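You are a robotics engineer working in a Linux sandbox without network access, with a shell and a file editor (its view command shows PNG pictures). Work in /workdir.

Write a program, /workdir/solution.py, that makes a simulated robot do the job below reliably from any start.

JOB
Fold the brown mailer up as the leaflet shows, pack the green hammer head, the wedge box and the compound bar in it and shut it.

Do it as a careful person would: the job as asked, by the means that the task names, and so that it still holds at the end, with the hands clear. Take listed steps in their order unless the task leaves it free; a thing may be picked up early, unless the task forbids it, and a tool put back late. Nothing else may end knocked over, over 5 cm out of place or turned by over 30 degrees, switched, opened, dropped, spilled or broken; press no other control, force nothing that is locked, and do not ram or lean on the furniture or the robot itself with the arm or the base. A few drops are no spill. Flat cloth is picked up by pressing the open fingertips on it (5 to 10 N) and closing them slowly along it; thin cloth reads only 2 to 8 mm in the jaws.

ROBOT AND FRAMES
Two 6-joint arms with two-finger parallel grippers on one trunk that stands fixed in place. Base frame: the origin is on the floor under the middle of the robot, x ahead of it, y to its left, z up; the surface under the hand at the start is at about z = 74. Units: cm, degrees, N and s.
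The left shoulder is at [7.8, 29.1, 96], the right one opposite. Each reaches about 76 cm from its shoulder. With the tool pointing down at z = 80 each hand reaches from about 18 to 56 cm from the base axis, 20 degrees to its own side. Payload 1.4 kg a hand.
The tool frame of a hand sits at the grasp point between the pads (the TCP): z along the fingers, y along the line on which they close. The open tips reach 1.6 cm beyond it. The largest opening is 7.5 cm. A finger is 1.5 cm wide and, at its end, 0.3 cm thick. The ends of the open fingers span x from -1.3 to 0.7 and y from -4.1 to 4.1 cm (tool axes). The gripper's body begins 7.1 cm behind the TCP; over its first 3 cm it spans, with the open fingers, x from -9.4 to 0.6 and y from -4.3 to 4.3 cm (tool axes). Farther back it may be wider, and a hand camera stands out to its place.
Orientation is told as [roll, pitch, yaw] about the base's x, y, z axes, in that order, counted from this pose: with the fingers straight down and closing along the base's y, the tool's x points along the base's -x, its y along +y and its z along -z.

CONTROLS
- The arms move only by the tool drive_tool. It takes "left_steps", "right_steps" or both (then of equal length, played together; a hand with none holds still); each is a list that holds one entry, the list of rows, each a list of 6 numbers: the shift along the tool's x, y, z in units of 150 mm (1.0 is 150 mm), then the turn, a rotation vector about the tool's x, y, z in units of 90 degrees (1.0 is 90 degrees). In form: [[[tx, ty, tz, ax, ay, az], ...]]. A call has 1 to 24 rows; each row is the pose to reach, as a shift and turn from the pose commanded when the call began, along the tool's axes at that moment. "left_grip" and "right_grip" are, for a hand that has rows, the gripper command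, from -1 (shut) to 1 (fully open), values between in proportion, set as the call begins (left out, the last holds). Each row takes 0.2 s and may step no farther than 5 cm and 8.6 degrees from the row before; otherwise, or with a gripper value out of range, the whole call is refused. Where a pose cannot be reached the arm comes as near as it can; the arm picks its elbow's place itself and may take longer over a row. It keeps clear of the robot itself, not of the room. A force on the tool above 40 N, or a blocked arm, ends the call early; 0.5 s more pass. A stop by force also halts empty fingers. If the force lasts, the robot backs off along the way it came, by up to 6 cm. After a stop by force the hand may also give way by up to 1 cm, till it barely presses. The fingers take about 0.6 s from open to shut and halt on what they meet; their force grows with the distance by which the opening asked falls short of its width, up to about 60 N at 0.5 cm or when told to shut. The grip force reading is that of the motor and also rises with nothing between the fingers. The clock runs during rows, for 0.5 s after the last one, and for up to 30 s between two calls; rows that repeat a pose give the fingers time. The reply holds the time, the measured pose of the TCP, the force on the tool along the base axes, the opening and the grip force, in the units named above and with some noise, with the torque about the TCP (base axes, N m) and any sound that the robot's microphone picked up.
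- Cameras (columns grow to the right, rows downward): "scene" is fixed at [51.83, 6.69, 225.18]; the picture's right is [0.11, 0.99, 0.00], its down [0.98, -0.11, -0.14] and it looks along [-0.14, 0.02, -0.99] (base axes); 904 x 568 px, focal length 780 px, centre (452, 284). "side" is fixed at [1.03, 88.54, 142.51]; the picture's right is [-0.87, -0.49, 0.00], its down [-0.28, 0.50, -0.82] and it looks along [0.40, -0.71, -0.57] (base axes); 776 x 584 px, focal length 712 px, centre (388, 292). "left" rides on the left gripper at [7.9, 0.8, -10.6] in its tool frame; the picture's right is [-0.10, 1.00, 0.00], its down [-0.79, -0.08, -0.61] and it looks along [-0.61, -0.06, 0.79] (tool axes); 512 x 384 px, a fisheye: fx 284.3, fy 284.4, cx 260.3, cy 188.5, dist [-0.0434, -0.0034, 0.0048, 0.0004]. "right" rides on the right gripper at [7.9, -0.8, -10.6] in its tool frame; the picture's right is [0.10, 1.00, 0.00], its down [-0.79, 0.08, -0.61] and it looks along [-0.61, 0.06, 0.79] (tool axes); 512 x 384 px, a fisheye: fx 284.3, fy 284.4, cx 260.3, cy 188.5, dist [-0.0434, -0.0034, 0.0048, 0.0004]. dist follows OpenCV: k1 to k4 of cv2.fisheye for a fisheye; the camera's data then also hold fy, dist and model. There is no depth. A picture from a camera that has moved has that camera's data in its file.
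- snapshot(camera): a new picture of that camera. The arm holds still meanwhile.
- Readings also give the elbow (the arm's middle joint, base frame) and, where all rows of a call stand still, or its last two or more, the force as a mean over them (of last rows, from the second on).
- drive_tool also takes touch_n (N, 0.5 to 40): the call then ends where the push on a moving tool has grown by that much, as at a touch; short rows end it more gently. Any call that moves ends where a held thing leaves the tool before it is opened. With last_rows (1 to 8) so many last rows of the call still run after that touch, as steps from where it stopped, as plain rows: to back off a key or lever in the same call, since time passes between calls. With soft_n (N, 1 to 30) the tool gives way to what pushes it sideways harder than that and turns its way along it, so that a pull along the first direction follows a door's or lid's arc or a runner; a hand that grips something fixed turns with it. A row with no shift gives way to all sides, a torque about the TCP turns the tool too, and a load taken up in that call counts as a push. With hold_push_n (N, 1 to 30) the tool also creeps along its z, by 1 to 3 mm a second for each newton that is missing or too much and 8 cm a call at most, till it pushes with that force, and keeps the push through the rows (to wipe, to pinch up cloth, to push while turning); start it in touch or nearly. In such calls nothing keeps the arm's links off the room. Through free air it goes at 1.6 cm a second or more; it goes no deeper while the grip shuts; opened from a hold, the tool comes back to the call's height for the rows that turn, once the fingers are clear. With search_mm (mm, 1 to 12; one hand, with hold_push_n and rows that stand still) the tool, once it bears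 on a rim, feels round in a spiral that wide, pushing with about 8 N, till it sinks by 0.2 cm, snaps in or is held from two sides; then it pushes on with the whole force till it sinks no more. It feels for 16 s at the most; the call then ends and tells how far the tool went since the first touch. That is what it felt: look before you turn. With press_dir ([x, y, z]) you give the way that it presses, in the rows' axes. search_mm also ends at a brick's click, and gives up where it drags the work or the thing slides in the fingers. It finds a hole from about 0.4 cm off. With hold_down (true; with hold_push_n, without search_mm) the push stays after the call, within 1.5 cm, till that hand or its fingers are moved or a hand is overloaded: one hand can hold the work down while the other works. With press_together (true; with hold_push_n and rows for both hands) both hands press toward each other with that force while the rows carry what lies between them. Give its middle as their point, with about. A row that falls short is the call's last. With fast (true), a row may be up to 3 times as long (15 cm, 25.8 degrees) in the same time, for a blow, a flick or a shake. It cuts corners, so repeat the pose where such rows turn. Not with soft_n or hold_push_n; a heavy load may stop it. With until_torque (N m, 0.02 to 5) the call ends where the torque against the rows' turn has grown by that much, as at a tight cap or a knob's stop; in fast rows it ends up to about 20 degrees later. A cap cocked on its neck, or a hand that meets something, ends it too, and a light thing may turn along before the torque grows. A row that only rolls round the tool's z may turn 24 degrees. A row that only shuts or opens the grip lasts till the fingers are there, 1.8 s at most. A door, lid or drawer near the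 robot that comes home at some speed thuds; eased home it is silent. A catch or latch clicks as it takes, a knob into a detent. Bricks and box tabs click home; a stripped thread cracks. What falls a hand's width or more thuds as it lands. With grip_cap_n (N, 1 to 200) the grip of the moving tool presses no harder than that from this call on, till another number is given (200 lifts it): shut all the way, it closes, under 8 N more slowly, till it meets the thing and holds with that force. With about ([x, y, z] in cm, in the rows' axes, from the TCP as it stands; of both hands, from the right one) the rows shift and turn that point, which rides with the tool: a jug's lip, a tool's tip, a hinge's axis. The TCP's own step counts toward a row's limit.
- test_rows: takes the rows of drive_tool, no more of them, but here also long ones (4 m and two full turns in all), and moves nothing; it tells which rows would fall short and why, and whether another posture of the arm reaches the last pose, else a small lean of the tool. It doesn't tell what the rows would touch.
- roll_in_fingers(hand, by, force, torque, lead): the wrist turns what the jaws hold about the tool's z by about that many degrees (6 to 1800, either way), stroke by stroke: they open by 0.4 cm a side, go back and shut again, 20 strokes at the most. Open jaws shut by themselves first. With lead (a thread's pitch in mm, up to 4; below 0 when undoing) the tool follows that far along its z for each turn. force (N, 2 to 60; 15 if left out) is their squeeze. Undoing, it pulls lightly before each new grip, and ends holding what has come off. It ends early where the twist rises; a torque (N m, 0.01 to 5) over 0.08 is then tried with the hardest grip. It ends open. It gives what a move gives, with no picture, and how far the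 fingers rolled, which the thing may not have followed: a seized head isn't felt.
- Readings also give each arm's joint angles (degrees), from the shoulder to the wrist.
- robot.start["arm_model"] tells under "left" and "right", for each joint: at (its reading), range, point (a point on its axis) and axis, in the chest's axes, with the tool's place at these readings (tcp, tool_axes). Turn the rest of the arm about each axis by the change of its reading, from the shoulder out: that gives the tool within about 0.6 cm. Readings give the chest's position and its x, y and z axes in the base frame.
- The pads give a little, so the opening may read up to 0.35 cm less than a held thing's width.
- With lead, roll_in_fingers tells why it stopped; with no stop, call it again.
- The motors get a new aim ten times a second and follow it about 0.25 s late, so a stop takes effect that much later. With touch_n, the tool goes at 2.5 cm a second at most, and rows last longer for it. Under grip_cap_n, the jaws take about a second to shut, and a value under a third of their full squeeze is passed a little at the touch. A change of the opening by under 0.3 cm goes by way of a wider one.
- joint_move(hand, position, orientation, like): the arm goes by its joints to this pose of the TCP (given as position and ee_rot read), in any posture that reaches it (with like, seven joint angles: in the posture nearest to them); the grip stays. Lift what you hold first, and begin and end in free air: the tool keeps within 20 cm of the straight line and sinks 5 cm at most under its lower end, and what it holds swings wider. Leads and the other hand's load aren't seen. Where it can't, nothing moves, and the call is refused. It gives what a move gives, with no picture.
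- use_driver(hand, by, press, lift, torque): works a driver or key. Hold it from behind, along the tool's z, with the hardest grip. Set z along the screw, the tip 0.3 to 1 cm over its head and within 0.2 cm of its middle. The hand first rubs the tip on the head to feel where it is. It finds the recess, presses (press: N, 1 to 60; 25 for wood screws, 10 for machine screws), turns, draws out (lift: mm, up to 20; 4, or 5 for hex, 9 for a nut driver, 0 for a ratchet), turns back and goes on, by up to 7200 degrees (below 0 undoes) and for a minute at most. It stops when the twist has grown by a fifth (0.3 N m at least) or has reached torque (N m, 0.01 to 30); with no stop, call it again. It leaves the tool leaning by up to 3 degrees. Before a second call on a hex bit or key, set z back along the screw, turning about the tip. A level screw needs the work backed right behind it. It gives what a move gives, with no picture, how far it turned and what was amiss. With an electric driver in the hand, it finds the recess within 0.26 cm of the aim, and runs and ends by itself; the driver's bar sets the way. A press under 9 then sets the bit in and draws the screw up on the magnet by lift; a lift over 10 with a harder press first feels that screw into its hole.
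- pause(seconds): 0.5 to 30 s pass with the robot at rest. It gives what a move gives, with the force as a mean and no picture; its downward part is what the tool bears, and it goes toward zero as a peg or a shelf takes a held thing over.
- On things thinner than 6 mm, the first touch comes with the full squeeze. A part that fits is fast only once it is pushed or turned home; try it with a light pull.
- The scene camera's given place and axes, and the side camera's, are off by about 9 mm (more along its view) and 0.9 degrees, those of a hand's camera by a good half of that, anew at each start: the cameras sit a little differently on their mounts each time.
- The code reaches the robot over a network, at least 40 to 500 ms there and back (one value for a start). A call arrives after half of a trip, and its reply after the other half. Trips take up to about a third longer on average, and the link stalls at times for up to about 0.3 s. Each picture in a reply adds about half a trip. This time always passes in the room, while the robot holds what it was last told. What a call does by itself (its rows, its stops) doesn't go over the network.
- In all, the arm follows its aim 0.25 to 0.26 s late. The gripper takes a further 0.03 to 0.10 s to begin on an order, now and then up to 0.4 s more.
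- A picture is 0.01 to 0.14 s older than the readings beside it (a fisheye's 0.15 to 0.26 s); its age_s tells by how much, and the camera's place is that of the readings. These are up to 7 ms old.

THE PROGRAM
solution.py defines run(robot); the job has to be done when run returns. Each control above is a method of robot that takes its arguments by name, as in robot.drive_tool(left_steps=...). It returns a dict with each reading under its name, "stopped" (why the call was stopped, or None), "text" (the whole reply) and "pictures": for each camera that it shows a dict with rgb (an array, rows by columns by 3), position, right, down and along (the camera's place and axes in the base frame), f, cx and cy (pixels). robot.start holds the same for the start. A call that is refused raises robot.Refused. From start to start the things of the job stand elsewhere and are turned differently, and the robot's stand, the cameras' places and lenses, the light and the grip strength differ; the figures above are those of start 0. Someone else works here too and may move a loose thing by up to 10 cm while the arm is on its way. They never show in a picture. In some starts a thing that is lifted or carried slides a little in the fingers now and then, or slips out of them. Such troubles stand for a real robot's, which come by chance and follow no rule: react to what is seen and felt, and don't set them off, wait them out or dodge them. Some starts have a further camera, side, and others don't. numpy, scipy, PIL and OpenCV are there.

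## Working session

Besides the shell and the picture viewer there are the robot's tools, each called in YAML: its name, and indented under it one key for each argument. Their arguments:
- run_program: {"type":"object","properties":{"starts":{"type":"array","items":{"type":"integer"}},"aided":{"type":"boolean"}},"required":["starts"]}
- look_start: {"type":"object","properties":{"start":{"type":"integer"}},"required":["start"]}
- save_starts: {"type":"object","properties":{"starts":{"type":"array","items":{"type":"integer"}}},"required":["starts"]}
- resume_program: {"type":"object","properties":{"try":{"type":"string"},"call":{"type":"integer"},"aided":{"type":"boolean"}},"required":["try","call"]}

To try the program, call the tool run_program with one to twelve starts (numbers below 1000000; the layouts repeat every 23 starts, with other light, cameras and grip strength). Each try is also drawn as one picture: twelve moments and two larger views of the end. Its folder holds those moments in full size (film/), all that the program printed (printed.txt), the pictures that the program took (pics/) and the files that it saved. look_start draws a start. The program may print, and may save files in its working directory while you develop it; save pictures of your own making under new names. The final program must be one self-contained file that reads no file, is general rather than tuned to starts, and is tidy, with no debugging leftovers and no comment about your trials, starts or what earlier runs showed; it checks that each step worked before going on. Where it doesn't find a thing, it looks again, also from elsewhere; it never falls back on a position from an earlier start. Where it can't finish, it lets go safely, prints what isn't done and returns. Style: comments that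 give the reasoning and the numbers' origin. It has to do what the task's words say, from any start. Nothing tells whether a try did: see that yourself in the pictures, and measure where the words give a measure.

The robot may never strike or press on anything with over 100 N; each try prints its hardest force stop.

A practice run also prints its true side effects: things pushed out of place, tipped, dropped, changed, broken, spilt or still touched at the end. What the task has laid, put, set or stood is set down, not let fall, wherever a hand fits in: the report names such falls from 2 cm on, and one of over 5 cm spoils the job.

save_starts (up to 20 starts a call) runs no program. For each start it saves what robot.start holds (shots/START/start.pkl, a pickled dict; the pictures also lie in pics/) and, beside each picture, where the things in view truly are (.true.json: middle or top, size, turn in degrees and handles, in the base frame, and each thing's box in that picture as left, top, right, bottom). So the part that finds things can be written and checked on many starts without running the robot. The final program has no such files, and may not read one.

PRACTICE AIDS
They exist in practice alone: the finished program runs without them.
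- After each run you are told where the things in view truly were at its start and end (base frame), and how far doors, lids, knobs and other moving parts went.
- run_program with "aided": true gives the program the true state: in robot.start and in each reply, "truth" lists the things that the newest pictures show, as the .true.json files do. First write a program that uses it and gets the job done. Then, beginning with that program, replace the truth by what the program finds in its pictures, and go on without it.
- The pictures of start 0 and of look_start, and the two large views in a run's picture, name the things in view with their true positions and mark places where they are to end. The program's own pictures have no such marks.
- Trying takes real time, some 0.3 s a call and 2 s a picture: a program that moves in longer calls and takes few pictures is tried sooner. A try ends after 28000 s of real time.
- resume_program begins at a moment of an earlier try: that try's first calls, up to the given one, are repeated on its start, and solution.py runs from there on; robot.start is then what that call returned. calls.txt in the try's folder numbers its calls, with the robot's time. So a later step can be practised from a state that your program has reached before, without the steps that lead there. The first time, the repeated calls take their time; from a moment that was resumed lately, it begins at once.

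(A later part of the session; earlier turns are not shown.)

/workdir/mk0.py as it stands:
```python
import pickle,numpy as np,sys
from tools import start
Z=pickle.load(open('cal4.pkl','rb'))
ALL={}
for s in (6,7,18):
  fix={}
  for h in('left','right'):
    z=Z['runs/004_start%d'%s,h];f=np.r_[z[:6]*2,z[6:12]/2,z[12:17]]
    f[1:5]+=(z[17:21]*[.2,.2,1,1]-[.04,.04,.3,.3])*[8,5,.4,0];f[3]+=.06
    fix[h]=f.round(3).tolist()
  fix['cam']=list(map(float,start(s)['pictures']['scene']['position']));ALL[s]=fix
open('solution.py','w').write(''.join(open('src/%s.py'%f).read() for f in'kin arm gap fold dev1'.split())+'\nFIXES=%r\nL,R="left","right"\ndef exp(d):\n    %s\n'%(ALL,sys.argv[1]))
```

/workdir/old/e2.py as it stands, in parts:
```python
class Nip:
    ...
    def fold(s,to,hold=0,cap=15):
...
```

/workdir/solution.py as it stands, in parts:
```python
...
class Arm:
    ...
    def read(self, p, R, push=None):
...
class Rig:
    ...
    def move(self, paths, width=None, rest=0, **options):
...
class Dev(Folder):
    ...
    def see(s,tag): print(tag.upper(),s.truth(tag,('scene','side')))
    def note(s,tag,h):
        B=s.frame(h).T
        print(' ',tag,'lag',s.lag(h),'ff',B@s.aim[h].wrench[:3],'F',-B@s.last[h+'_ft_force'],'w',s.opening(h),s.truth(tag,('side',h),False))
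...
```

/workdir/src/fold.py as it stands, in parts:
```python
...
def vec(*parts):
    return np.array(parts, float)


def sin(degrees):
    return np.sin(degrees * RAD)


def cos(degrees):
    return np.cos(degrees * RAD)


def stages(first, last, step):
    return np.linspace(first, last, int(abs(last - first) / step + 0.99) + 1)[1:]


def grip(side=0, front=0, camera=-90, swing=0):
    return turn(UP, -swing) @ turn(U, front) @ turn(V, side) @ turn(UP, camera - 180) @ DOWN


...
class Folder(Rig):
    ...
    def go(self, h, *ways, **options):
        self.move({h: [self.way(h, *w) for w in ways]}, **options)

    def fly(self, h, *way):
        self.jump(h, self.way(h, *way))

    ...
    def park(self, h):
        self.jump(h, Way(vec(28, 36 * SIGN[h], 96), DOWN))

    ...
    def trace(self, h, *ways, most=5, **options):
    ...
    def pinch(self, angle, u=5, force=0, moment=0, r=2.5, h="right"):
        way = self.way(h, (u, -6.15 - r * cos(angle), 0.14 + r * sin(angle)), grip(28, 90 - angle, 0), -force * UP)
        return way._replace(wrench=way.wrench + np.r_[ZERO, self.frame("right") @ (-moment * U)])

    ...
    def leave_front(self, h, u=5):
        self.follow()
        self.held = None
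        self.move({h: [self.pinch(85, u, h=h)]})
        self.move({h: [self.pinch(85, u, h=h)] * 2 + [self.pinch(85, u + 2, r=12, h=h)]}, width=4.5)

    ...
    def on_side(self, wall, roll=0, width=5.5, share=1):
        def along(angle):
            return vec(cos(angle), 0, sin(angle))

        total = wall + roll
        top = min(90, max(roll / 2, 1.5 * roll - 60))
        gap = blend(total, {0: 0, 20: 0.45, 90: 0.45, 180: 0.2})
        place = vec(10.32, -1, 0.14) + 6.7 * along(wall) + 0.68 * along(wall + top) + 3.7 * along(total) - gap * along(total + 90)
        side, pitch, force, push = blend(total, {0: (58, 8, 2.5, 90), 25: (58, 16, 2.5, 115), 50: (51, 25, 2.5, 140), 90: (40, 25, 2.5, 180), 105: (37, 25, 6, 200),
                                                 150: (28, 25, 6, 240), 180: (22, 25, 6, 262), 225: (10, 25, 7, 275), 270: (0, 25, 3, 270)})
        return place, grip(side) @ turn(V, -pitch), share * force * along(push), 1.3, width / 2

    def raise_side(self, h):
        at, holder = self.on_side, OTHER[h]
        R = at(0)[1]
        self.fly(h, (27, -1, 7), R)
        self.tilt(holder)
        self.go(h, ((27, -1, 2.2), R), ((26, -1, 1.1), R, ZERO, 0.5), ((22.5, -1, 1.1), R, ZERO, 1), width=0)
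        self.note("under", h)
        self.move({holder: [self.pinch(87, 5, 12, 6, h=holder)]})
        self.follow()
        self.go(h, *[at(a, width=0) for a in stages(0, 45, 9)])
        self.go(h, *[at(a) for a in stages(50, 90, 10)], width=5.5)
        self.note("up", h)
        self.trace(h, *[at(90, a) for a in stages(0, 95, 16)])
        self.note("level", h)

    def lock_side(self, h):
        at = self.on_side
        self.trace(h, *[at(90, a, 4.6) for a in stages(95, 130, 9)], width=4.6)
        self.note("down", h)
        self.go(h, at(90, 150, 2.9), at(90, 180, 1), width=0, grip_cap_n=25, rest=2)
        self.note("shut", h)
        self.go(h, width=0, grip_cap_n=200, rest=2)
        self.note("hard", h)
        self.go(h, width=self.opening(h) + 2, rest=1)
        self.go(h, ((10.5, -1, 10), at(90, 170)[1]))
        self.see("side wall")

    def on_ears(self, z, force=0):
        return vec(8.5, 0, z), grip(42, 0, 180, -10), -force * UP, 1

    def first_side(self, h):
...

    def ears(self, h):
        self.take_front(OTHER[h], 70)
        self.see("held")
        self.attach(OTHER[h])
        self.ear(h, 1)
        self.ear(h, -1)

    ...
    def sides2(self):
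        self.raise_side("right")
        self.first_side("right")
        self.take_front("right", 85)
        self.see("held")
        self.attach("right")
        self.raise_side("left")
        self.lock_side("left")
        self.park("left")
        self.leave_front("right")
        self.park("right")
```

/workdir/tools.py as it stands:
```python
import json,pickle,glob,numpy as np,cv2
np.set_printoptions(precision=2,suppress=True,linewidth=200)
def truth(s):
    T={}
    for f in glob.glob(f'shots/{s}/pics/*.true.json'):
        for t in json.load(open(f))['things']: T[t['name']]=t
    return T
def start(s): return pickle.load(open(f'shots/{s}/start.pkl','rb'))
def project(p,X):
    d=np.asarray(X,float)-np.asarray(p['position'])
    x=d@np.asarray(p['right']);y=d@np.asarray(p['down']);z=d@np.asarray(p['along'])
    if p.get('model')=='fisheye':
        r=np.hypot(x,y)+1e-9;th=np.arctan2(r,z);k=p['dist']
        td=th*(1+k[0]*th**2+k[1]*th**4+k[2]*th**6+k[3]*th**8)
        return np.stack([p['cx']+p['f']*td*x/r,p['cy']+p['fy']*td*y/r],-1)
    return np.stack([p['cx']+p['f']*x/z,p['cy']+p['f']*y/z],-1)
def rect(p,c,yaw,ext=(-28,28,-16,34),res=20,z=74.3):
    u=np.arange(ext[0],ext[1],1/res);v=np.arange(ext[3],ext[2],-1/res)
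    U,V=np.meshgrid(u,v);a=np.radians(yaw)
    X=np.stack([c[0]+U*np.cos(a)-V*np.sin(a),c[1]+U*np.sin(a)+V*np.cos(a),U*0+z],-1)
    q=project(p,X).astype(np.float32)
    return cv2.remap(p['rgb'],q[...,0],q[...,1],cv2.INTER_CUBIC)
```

View /workdir/v/a.png

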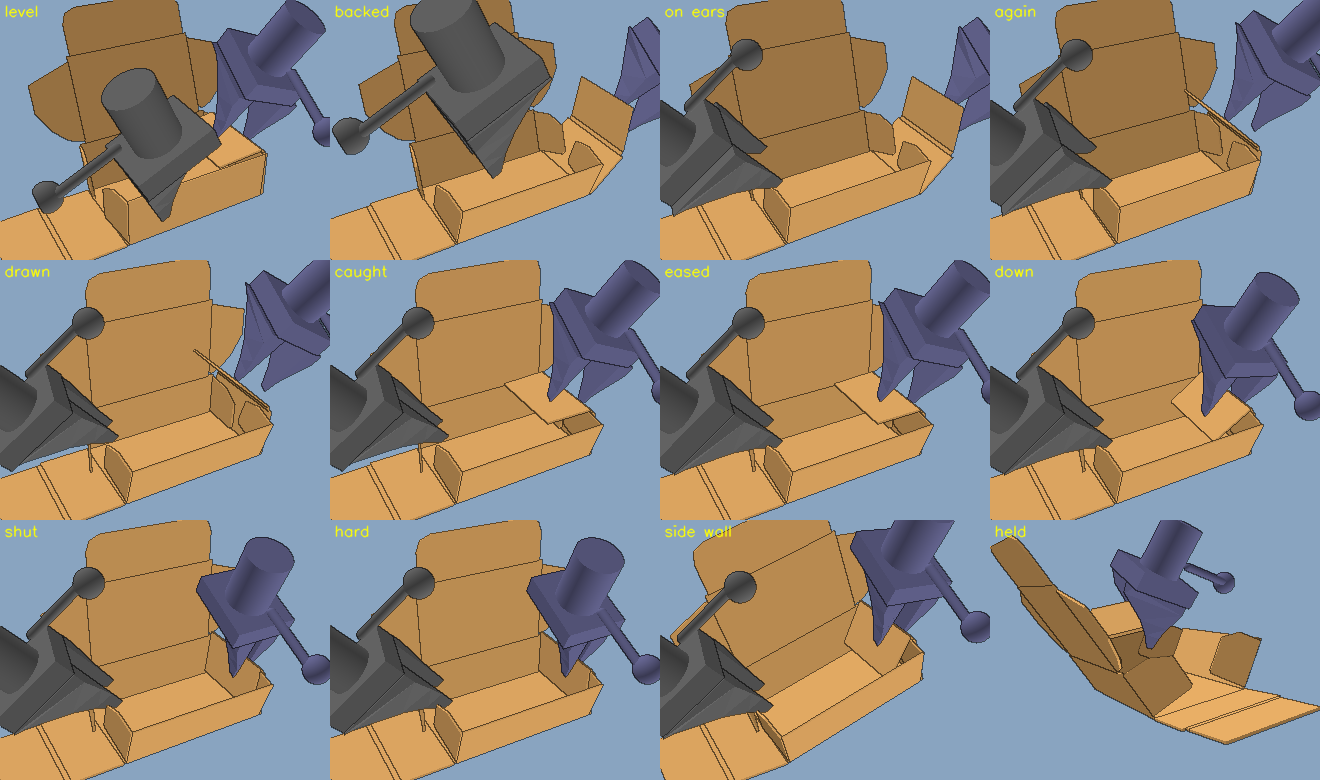

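```bash
cd /workdir && grep -v snapshot runs/029_start18/calls.txt | awk '$2>200 && $2<207' | tr '\n' ';'; python3 mk0.py "d.jump(L,d.pinch(87,h=L));d.move({L:[d.pinch(87,5,12,6,h=L)]});d.see('held');d.attach(L)
    at=lambda a,*x:(d.behind(a,11,*x)[0],grip(58,0,-90,-6),*d.behind(a,11,*x)[2:3],1)
    def rep(t): d.truth(None,('scene','side'),0);print(t,d.ang['bw'],d.ang['l'],d.ang['fw'],end=' | ')
    d.fly(R,*at(62,0,15));d.go(R,at(62,0,2));rep('in')
    for a,s in((75,.1),(85,.2),(95,.4),(100,.5),(95,.2),(90,0),(85,0),(80,0),(75,0),(68,0)): d.go(R,at(a,s,2));rep(a)
    for i in range(4): d.robot.pause(seconds=6);rep('wait')
    d.go(L,width=2,rest=2);rep('open');d.go(L,width=0,rest=2);rep('shut');d.go(L,width=2,rest=2);rep('open');d.go(L,width=0,rest=2);rep('shut')" && python3 dry.py c=41.9,0 yaw=-91 fr=.7 M=.018 set=fw:86,bw:73,rbe:77,rfe:84 | tail -3 | cut -c1-400
```

```text
161 202.6 s drive_tool;164 204.9 s joint_move;165 206.3 s drive_tool;FAIL t3 (41.9 0 -91 0) 
         | 
real 1 s
```

```bash
cd /workdir && sed -i 's/grip(58,0,-90,-6),\*d/grip(58,0,-90,2),*d/' solution.py; python3 dry.py c=41.9,0 yaw=-91 fr=.7 M=.018 set=fw:86,bw:73,rbe:77,rfe:84 | cut -c1-400
```

```text
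HELD t3 (41.9 0 -91 0) bw=67 fw=85 rbe=77 rfe=84
        L f0:floor=22/4 | 
in 73.7 0.1 85.7 | 75 81.0 0.7 86.5 | 85 87.5 1.2 87.2 | 95 92.9 0.9 87.3 | 100 92.9 1.0 87.0 | 95 90.2 0.9 86.8 | 90 87.4 1.3 86.8 | 85 84.5 1.3 86.7 | 80 81.5 1.1 86.5 | 75 78.6 0.8 86.3 | 68 74.8 0.4 85.7 | wait 74.8 0.4 86.1 | wait 74.9 0.3 86.4 | wait 74.9 0.3 86.7 | wait 75.0 0.2 87.0 | open 74.2 0.2 87.0 | shut 73.1 0.1 89.0 | open 73.2 0.0 88.5 | shut 72.8 0.0 89.6 | real 7 s
```

```bash
cd /workdir && sed -i 's/(75,0),(68,0))/(75,0),(68,0),(60,0))/; s/at(62,0,15)/at(62,0,13)/' solution.py
```

```text
(no output)
```

resume_program:
  try: "029_start18"
  call: 161
  aided: true

```text
start 18: the program ran to its end; ended at 268 s after 59 calls; force stops 1, the hardest at 40 N; side effects: post box front is still touched; picture: runs/031_start18/film.png
truly, at the start (base frame, cm): brown mailer middle [37.3, -3.6, 74.1], turned -98.0 degrees; green hammer head middle [37.7, 41.1, 75.1], turned 177.0 degrees; brown mailer inside top [37.7, -3.7, 74.3], turned -98.0 degrees; wedge box middle [49.4, -35.2, 74.9], turned -61.0 degrees; compound bar middle [31.2, -35.1, 74.9], turned -4.0 degrees; brown mailer left front ear middle [29.7, 10.3, 74.1], turned to -0.0 degrees (shut 90.0, open 0.0); brown mailer left outer wall middle [39.1, 10.0, 74.1], turned to 0.0 degrees (shut 90.0, open 0.0); brown mailer left wall top middle [39.6, 13.6, 74.1], turned to 0.0 degrees (shut 90.0, open 0.0); brown mailer front wall middle [27.9, -2.3, 74.1], turned to 0.0 degrees (shut 90.0, open 0.0); brown mailer left inner wall middle [40.1, 17.2, 74.1], turned to 0.0 degrees (shut 90.0, open 0.0); brown mailer left back ear middle [48.3, 7.8, 74.1], turned to 0.0 degrees (shut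 90.0, open 0.0); brown mailer back wall middle [46.7, -4.9, 74.1], turned to -0.0 degrees (shut 90.0, open 0.0); brown mailer right front ear middle [26.3, -15.0, 74.1], turned to -0.0 degrees (shut 90.0, open 0.0); brown mailer right outer wall middle [35.4, -17.2, 74.1], turned to 0.0 degrees (shut 90.0, open 0.0); brown mailer left lid wing middle [57.6, 5.4, 74.1], turned to 0.0 degrees (shut 90.0, open 0.0); brown mailer lid middle [56.0, -6.2, 74.1], turned to -0.0 degrees (shut 90.0, open 0.0)
truly, at the end (base frame, cm): brown mailer middle [41.7, 0.1, 74.1], turned -89.0 degrees; green hammer head middle [37.7, 41.1, 75.1], turned 177.0 degrees; brown mailer inside top [42.1, 0.1, 74.3], turned -89.0 degrees; wedge box middle [49.4, -35.2, 74.9], turned -61.0 degrees; compound bar middle [31.2, -35.1, 74.9], turned -4.0 degrees; brown mailer left front ear middle [34.3, 12.8, 77.2], turned to 0.0 degrees (shut 90.0, open 0.0); brown mailer right lid wing middle [48.4, -11.5, 86.8], turned to 1.4 degrees (shut 90.0, open 0.0); brown mailer front wall middle [34.4, 0.0, 77.3], turned to 70.2 degrees (shut 90.0, open 0.0); brown mailer left outer wall middle [41.5, 13.8, 74.2], turned to 0.0 degrees (shut 90.0, open 0.0); brown mailer right back ear middle [45.7, -10.5, 77.7], turned to 75.9 degrees (shut 90.0, open 0.0); brown mailer lid middle [48.3, 0.2, 86.8], turned to 10.9 degrees (shut 90.0, open 0.0); brown mailer left wall top middle [41.5, 17.5, 74.2], turned to 0.6 degrees (shut 90.0, open 0.0); brown mailer back wall middle [48.2, 0.2, 77.5], turned to 82.6 degrees (shut 90.0, open 0.0); brown mailer left back ear middle [48.5, 12.9, 77.3], turned to -9.6 degrees (shut 90.0, open 0.0); brown mailer left inner wall middle [41.4, 21.1, 74.2], turned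 to 0.5 degrees (shut 90.0, open 0.0); brown mailer right outer wall middle [41.8, -13.6, 74.2], turned to 0.2 degrees (shut 90.0, open 0.0)
truly, parts that move: brown mailer left front ear turns from 90 (shut) to 0 (open) degrees: -0 at the start, -0 to -0 on the way, 0 at the end; brown mailer left outer wall turns from 90 (shut) to 0 (open) degrees: 0 at the start, -0.1 to 2 on the way, 0 at the end; brown mailer left wall top turns from 90 (shut) to 0 (open) degrees: 0 at the start, 0 to 0.8 on the way, 0.6 at the end; brown mailer front wall turns from 90 (shut) to 0 (open) degrees: 0 at the start, 0 to 87.4 on the way, 70.2 at the end; brown mailer left inner wall turns from 90 (shut) to 0 (open) degrees: 0 at the start, 0 to 0.6 on the way, 0.5 at the end; brown mailer left back ear turns from 90 (shut) to 0 (open) degrees: 0 at the start, -25.3 to 1.1 on the way, -9.6 at the end; brown mailer back wall turns from 90 (shut) to 0 (open) degrees: -0 at the start, -0 to 147.6 on the way, 82.6 at the end; brown mailer right front ear turns from 90 (shut) to 0 (open) degrees: -0 at the start, -0 to 153.4 on the way, 84.7 at the end
HELD t206 (42 -0.1 -91 0) bw=73 fw=86 rbe=76 rfe=85
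in 73.3 10.6 86.2 | 75 76.7 10.6 86.2 | 85 84.9 10.6 86.2 | 95 92.2 11.7 86.7 | 100 92.3 11.5 87.4 | 95 92.2 11.3 86.6 | 90 88.4 11.3 86.3 | 85 85.1 11.3 86.3 | 80 85.1 11.3 86.3 | 75 85.1 11.3 86.3 | 68 85.1 11.3 86.3 | 60 85.1 11.3 86.3 | wait 85.1 11.3 86.3 | wait 85.1 11.3 86.3 | wait 85.1 11.3 86.3 | wait 85.1 11.2 86.3 |    >> stopped in row 1 (left hand): the force on the tool passed its limit at 40 N (the readings are from after the stop); the commanded pose is now the measured one
FAIL Stopped('stopped in row 1 (left hand): the force on the tool passed its limit at 40 N (the readings  [('go', 285), ('move', 214)]
FAIL t266 (41.7 0.1 -89 0) bw=83 fw=70 l=11 lbe=-10
```

```bash
cd /workdir && python3 - <<'E'
s=open('src/fold.py').read()
i=s.index('    def on_ears(');j=s.index('    def ears(')
s=s[:i]+'''    def upright(self, h):
        def at(angle, force=0, out=0, step=0.7):
            return vec(7.5 + out, 6.65 + 11 * cos(angle), 11 * sin(angle)), grip(58), -force * V, step

        self.fly(h, *at(66, out=12))
        self.go(h, at(62, step=2.5), at(80), at(97, 1.2), at(97, 1.2), at(90), at(80), at(76, out=12, step=2.5), width=0)
        self.note("upright", h)

'''+s[j:]
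s=s.replace('''        self.raise_side("right")
        self.first_side("right")
''','''        self.upright("right")
        self.raise_side("right")
        self.lock_side("right")
        self.park("right")
        self.leave_front("left")
        self.park("left")
''')
open('src/fold.py','w').write(s)
E
grep -v snapshot runs/030_start18/calls.txt | awk '$2>221 && $2<228' | tr '\n' ';'
python3 mk0.py "d.jump(L,d.pinch(87,h=L));d.move({L:[d.pinch(87,5,12,6,h=L)]});d.see('held');d.attach(L)
    d.upright(R);d.raise_side(R);d.lock_side(R)"; sed -i 's/>1.5}/>.8}/' solution.py
```

```text
177 223.3 s drive_tool;180 225.6 s joint_move;181 227.0 s drive_tool;
```

resume_program:
  try: "030_start18"
  call: 177
  aided: true

```text
start 18: the program ran to its end; ended at 271 s after 46 calls; force stops 0; side effects: post box front is still touched; picture: runs/032_start18/film.png
truly, at the start (base frame, cm): brown mailer middle [37.3, -3.6, 74.1], turned -98.0 degrees; green hammer head middle [37.7, 41.1, 75.1], turned 177.0 degrees; brown mailer inside top [37.7, -3.7, 74.3], turned -98.0 degrees; wedge box middle [49.4, -35.2, 74.9], turned -61.0 degrees; compound bar middle [31.2, -35.1, 74.9], turned -4.0 degrees; brown mailer left front ear middle [29.7, 10.3, 74.1], turned to -0.0 degrees (shut 90.0, open 0.0); brown mailer left outer wall middle [39.1, 10.0, 74.1], turned to 0.0 degrees (shut 90.0, open 0.0); brown mailer left wall top middle [39.6, 13.6, 74.1], turned to 0.0 degrees (shut 90.0, open 0.0); brown mailer front wall middle [27.9, -2.3, 74.1], turned to 0.0 degrees (shut 90.0, open 0.0); brown mailer left inner wall middle [40.1, 17.2, 74.1], turned to 0.0 degrees (shut 90.0, open 0.0); brown mailer left back ear middle [48.3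, 7.8, 74.1], turned to 0.0 degrees (shut 90.0, open 0.0); brown mailer back wall middle [46.7, -4.9, 74.1], turned to -0.0 degrees (shut 90.0, open 0.0); brown mailer right front ear middle [26.3, -15.0, 74.1], turned to -0.0 degrees (shut 90.0, open 0.0); brown mailer right outer wall middle [35.4, -17.2, 74.1], turned to 0.0 degrees (shut 90.0, open 0.0); brown mailer left lid wing middle [57.6, 5.4, 74.1], turned to 0.0 degrees (shut 90.0, open 0.0); brown mailer lid middle [56.0, -6.2, 74.1], turned to -0.0 degrees (shut 90.0, open 0.0)
truly, at the end (base frame, cm): brown mailer middle [39.8, 1.0, 74.2], turned -90.0 degrees; green hammer head middle [37.7, 41.1, 75.1], turned 177.0 degrees; brown mailer inside top [40.2, 0.9, 74.3], turned -90.0 degrees; wedge box middle [49.4, -35.2, 74.9], turned -61.0 degrees; compound bar middle [31.2, -35.1, 74.9], turned -4.0 degrees; brown mailer right inner wall middle [39.7, -11.0, 81.9], turned to 64.4 degrees (shut 90.0, open 0.0); brown mailer front wall middle [33.6, 1.0, 77.5], turned to 88.2 degrees (shut 90.0, open 0.0); brown mailer left front ear middle [33.7, 13.8, 77.4], turned to 0.0 degrees (shut 90.0, open 0.0); brown mailer right wall top middle [39.7, -13.7, 79.7], turned to 30.7 degrees (shut 90.0, open 0.0); brown mailer right front ear middle [36.3, -9.2, 77.5], turned to 85.5 degrees (shut 90.0, open 0.0); brown mailer right outer wall middle [39.7, -11.5, 76.8], turned to 50.8 degrees (shut 90.0, open 0.0); brown mailer right back ear middle [43.9, -9.6, 77.9], turned to 77.9 degrees (shut 90.0, open 0.0); brown mailer right lid wing middle [48.4, -10.8, 86.7], turned to 1.4 degrees (shut 90.0, open 0.0); brown mailer left outer wall middle [39.9, 14.7, 74.2], turned to 0.7 degrees (shut 90.0, open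 0.0); brown mailer left wall top middle [40.0, 18.3, 74.2], turned to 0.6 degrees (shut 90.0, open 0.0); brown mailer back wall middle [46.7, 0.9, 77.4], turned to 78.1 degrees (shut 90.0, open 0.0)
truly, parts that move: brown mailer left front ear turns from 90 (shut) to 0 (open) degrees: -0 at the start, -0 to -0 on the way, 0 at the end; brown mailer left outer wall turns from 90 (shut) to 0 (open) degrees: 0 at the start, -0.1 to 2.1 on the way, 0.7 at the end; brown mailer left wall top turns from 90 (shut) to 0 (open) degrees: 0 at the start, 0 to 0.7 on the way, 0.6 at the end; brown mailer front wall turns from 90 (shut) to 0 (open) degrees: 0 at the start, 0 to 88.3 on the way, 88.2 at the end; brown mailer left inner wall turns from 90 (shut) to 0 (open) degrees: 0 at the start, 0 to 0.5 on the way, 0.4 at the end; brown mailer left back ear turns from 90 (shut) to 0 (open) degrees: 0 at the start, -13.2 to 0.9 on the way, -1.7 at the end; brown mailer back wall turns from 90 (shut) to 0 (open) degrees: -0 at the start, -0 to 142.8 on the way, 78.1 at the end; brown mailer right front ear turns from 90 (shut) to 0 (open) degrees: -0 at the start, -0 to 152.9 on the way, 85.5 at the end
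HELD t227 (40.3 0.1 -91 0) bw=74 fw=86 rbe=78 rfe=84
  upright lag [ 0.1  0.1 -0.2] ff [0. 0. 0.] F [ 0.2 -0.7  0.4] w 0.01 t236 (40.3 0.1 -91 0) bw=80 lbe=-2 rlw=2
  under lag [-0.1  0.1  0.3] ff [0. 0. 0.] F [-1.3 -0.7  1.3] w 0.01 t243 (40 0.4 -91 4) bw=78 fw=82 low=2
  up lag [ 0.5  0.2 -0.1] ff [-2.5  0.   0. ] F [-0.9 -0.5  0.5] w 5.48 t250 (39.8 1 -91 0) bw=75 fw=88 low=1 rbe=89 rfe=89 riw=6 row=88 rwt=6
  level lag [-0.7  0.3  0.3] ff [ 1.5  0.7 -4.5] F [-1.5  2.3 -5.2] w 5.48 t257 (39.8 1 -90 0) rbe=96 riw=58 row=90 rwt=50
  down lag [0.  0.3 0.1] ff [ 0.9  0.1 -4.4] F [-0.7  3.5 -6.1] w 4.63 t262 (39.8 1 -90 0) bw=76 rbe=89 riw=91 row=88 rwt=42
  shut lag [ 1.1  0.2 -0.7] ff [-0. -0. -3.] F [ 0.1  0.5 -5.9] w 3.58 t265 (39.8 1 -90 0) riw=108 rwt=34
  hard lag [ 0.6  0.2 -0.6] ff [-0. -0. -3.] F [-1.4  3.6 -6.1] w 2.28 t267 (39.8 1 -90 0) bw=77 riw=118 row=90 rwt=41
SIDE WALL t270 (39.8 1 -90 0) rbe=78 rfe=86 riw=64 row=51 rwt=31
```

```bash
cd /workdir && python3 - <<'E'
s=open('src/fold.py').read()
i=s.index('    def upright(');j=s.index('    def ears(')
s=s[:i]+'''    def behind_lid(self, angle, force=0, out=0, step=2.5):
        return vec(7.5 + out, 6.65 + 11 * cos(angle), 11 * sin(angle)), grip(58), -force * V, step

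    def prop(self, h):
        at = self.behind_lid
        self.fly(h, (22, 0, 14), grip(45))
        self.go(h, at(64, out=12), at(62), at(72), at(86, 0.6, step=0.7), width=0)
        self.note("propped", h)

'''+s[j:]
s=s.replace('''        self.trace(h, *[at(90, a) for a in stages(0, 95, 16)])
        self.note("level", h)
''','''        self.trace(h, *[at(90, a) for a in stages(0, 55, 14)])
        self.note("half", h)
''')
s=s.replace('''        self.trace(h, *[at(90, a, 4.6) for a in stages(95, 130, 9)], width=4.6)''','''        self.go(h, *[at(90, a) for a in stages(55, 95, 10)])
        self.note("level", h)
        self.trace(h, *[at(90, a, 4.6) for a in stages(95, 130, 9)], width=4.6)''')
s=s.replace('150: (28, 25, 6, 240)','145: (28, 25, 6, 244)')
s=s.replace('''        self.upright("right")
        self.raise_side("right")
        self.lock_side("right")
        self.park("right")
        self.leave_front("left")
        self.park("left")
''','''        self.raise_side("right")
        self.move({"left": [self.pinch(90, 5, 2, 10, h="left")]})
        self.note("eased", "left")
        self.held = None
        self.move({"left": [self.pinch(88, h="left")] * 2 + [self.pinch(88, 7, r=12, h="left")]}, width=4.5)
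        self.note("let go", "right")
        self.prop("left")
        self.lock_side("right")
        self.go("left", self.behind_lid(72), self.behind_lid(70, out=12), ((22, 0, 14), grip(45)))
        self.see("first")
''')
open('src/fold.py','w').write(s)
E
python3 mk0.py "d.park(L);d.park(R);d.take_front(L,70);d.attach(L);d.sides2()" && python3 dry.py c=40,0 yaw=-90 fr=.7 M=.018 set=fw:75,bw:73,rbe:77,lbe:77,rfe:84,lfe:84 sl=2:14 view=-50,30,45 | cut -c1-250 | sed -n 5,16p
python3 mk0.py "d.jump(L,d.pinch(87,h=L));d.move({L:[d.pinch(87,5,12,6,h=L)]});d.see('held');d.attach(L)
    d.take_front=None;d.sides2()"; sed -i 's/>1.5}/>.8}/' solution.py
```

```text
  half lag [-0.3 -0.8 -0.3] ff [-2.7 -1.7 -5.2] F [-3.9 -2.  -4.6] w 5.5 t23 (39 1 -90 0) bw=69 rbe=96 riw=11 row=90 rwt=38
        L f0:fw=68/60 R f0:riw=5/5 rbe:rwt=2/2 rfe:row=4/1 | 
  eased lag [-0.2  0.5  0.2] ff [ 0.  0. -2.] F [ 1.2  0.8 -2. ] w 0.25 t24 (38.7 1.1 -91 0) rwt=41
        L f0:fw=99/59 R f0:riw=5/5 rbe:rwt=2/1 rfe:row=3/1 | 
  let go lag [-0.1 -0.2 -0.1] ff [-2.7 -1.7 -5.2] F [-2.8 -2.3 -5.3] w 5.5 t25 (38.7 1.1 -91 0) fw=88
        L f0:fw=33/0 R f0:riw=5/5 rbe:rwt=1/0 rfe:row=2/2 | 
  propped lag [-0.2 -0.1  0. ] ff [ 0.  -0.6  0. ] F [-1.4 -3.4 -0.1] w -0.09 t30 (38.4 1.3 -90 0) bw=84 fw=80 l=2 rbe=90 rfe=92
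        L f2:llw=2/0 L f3:llw=1/1 R f0:riw=5/5 rbe:riw=1/0 rbe:row=2/2 rbe:rwt=2/0 rfe:row=2/0 rfe:rwt=1/1 | 
  level lag [-0.1 -0.1 -0.1] ff [-0.7 -0.  -6.1] F [-2.4  1.  -6.4] w 5.51 t32 (38.4 1.3 -90 0) rfe=94 riw=29 rwt=69
        L f3:llw=1/0 R f0:riw=6/6 rbe:row=2/0 rbe:rwt=2/2 rfe:rwt=14/12 | 
  down lag [ 0.1 -0.   0.1] ff [-0.4  0.3 -8.1] F [-0.9  0.6 -6.6] w 4.61 t35 (38.3 1.3 -90 0) rfe=89 riw=62 row=88 rwt=72
        R f0:riw=6/5 rbe:row=1/0 rbe:rwt=1/0 rfe:riw=5/3 rfe:rwt=18/10 | 
```

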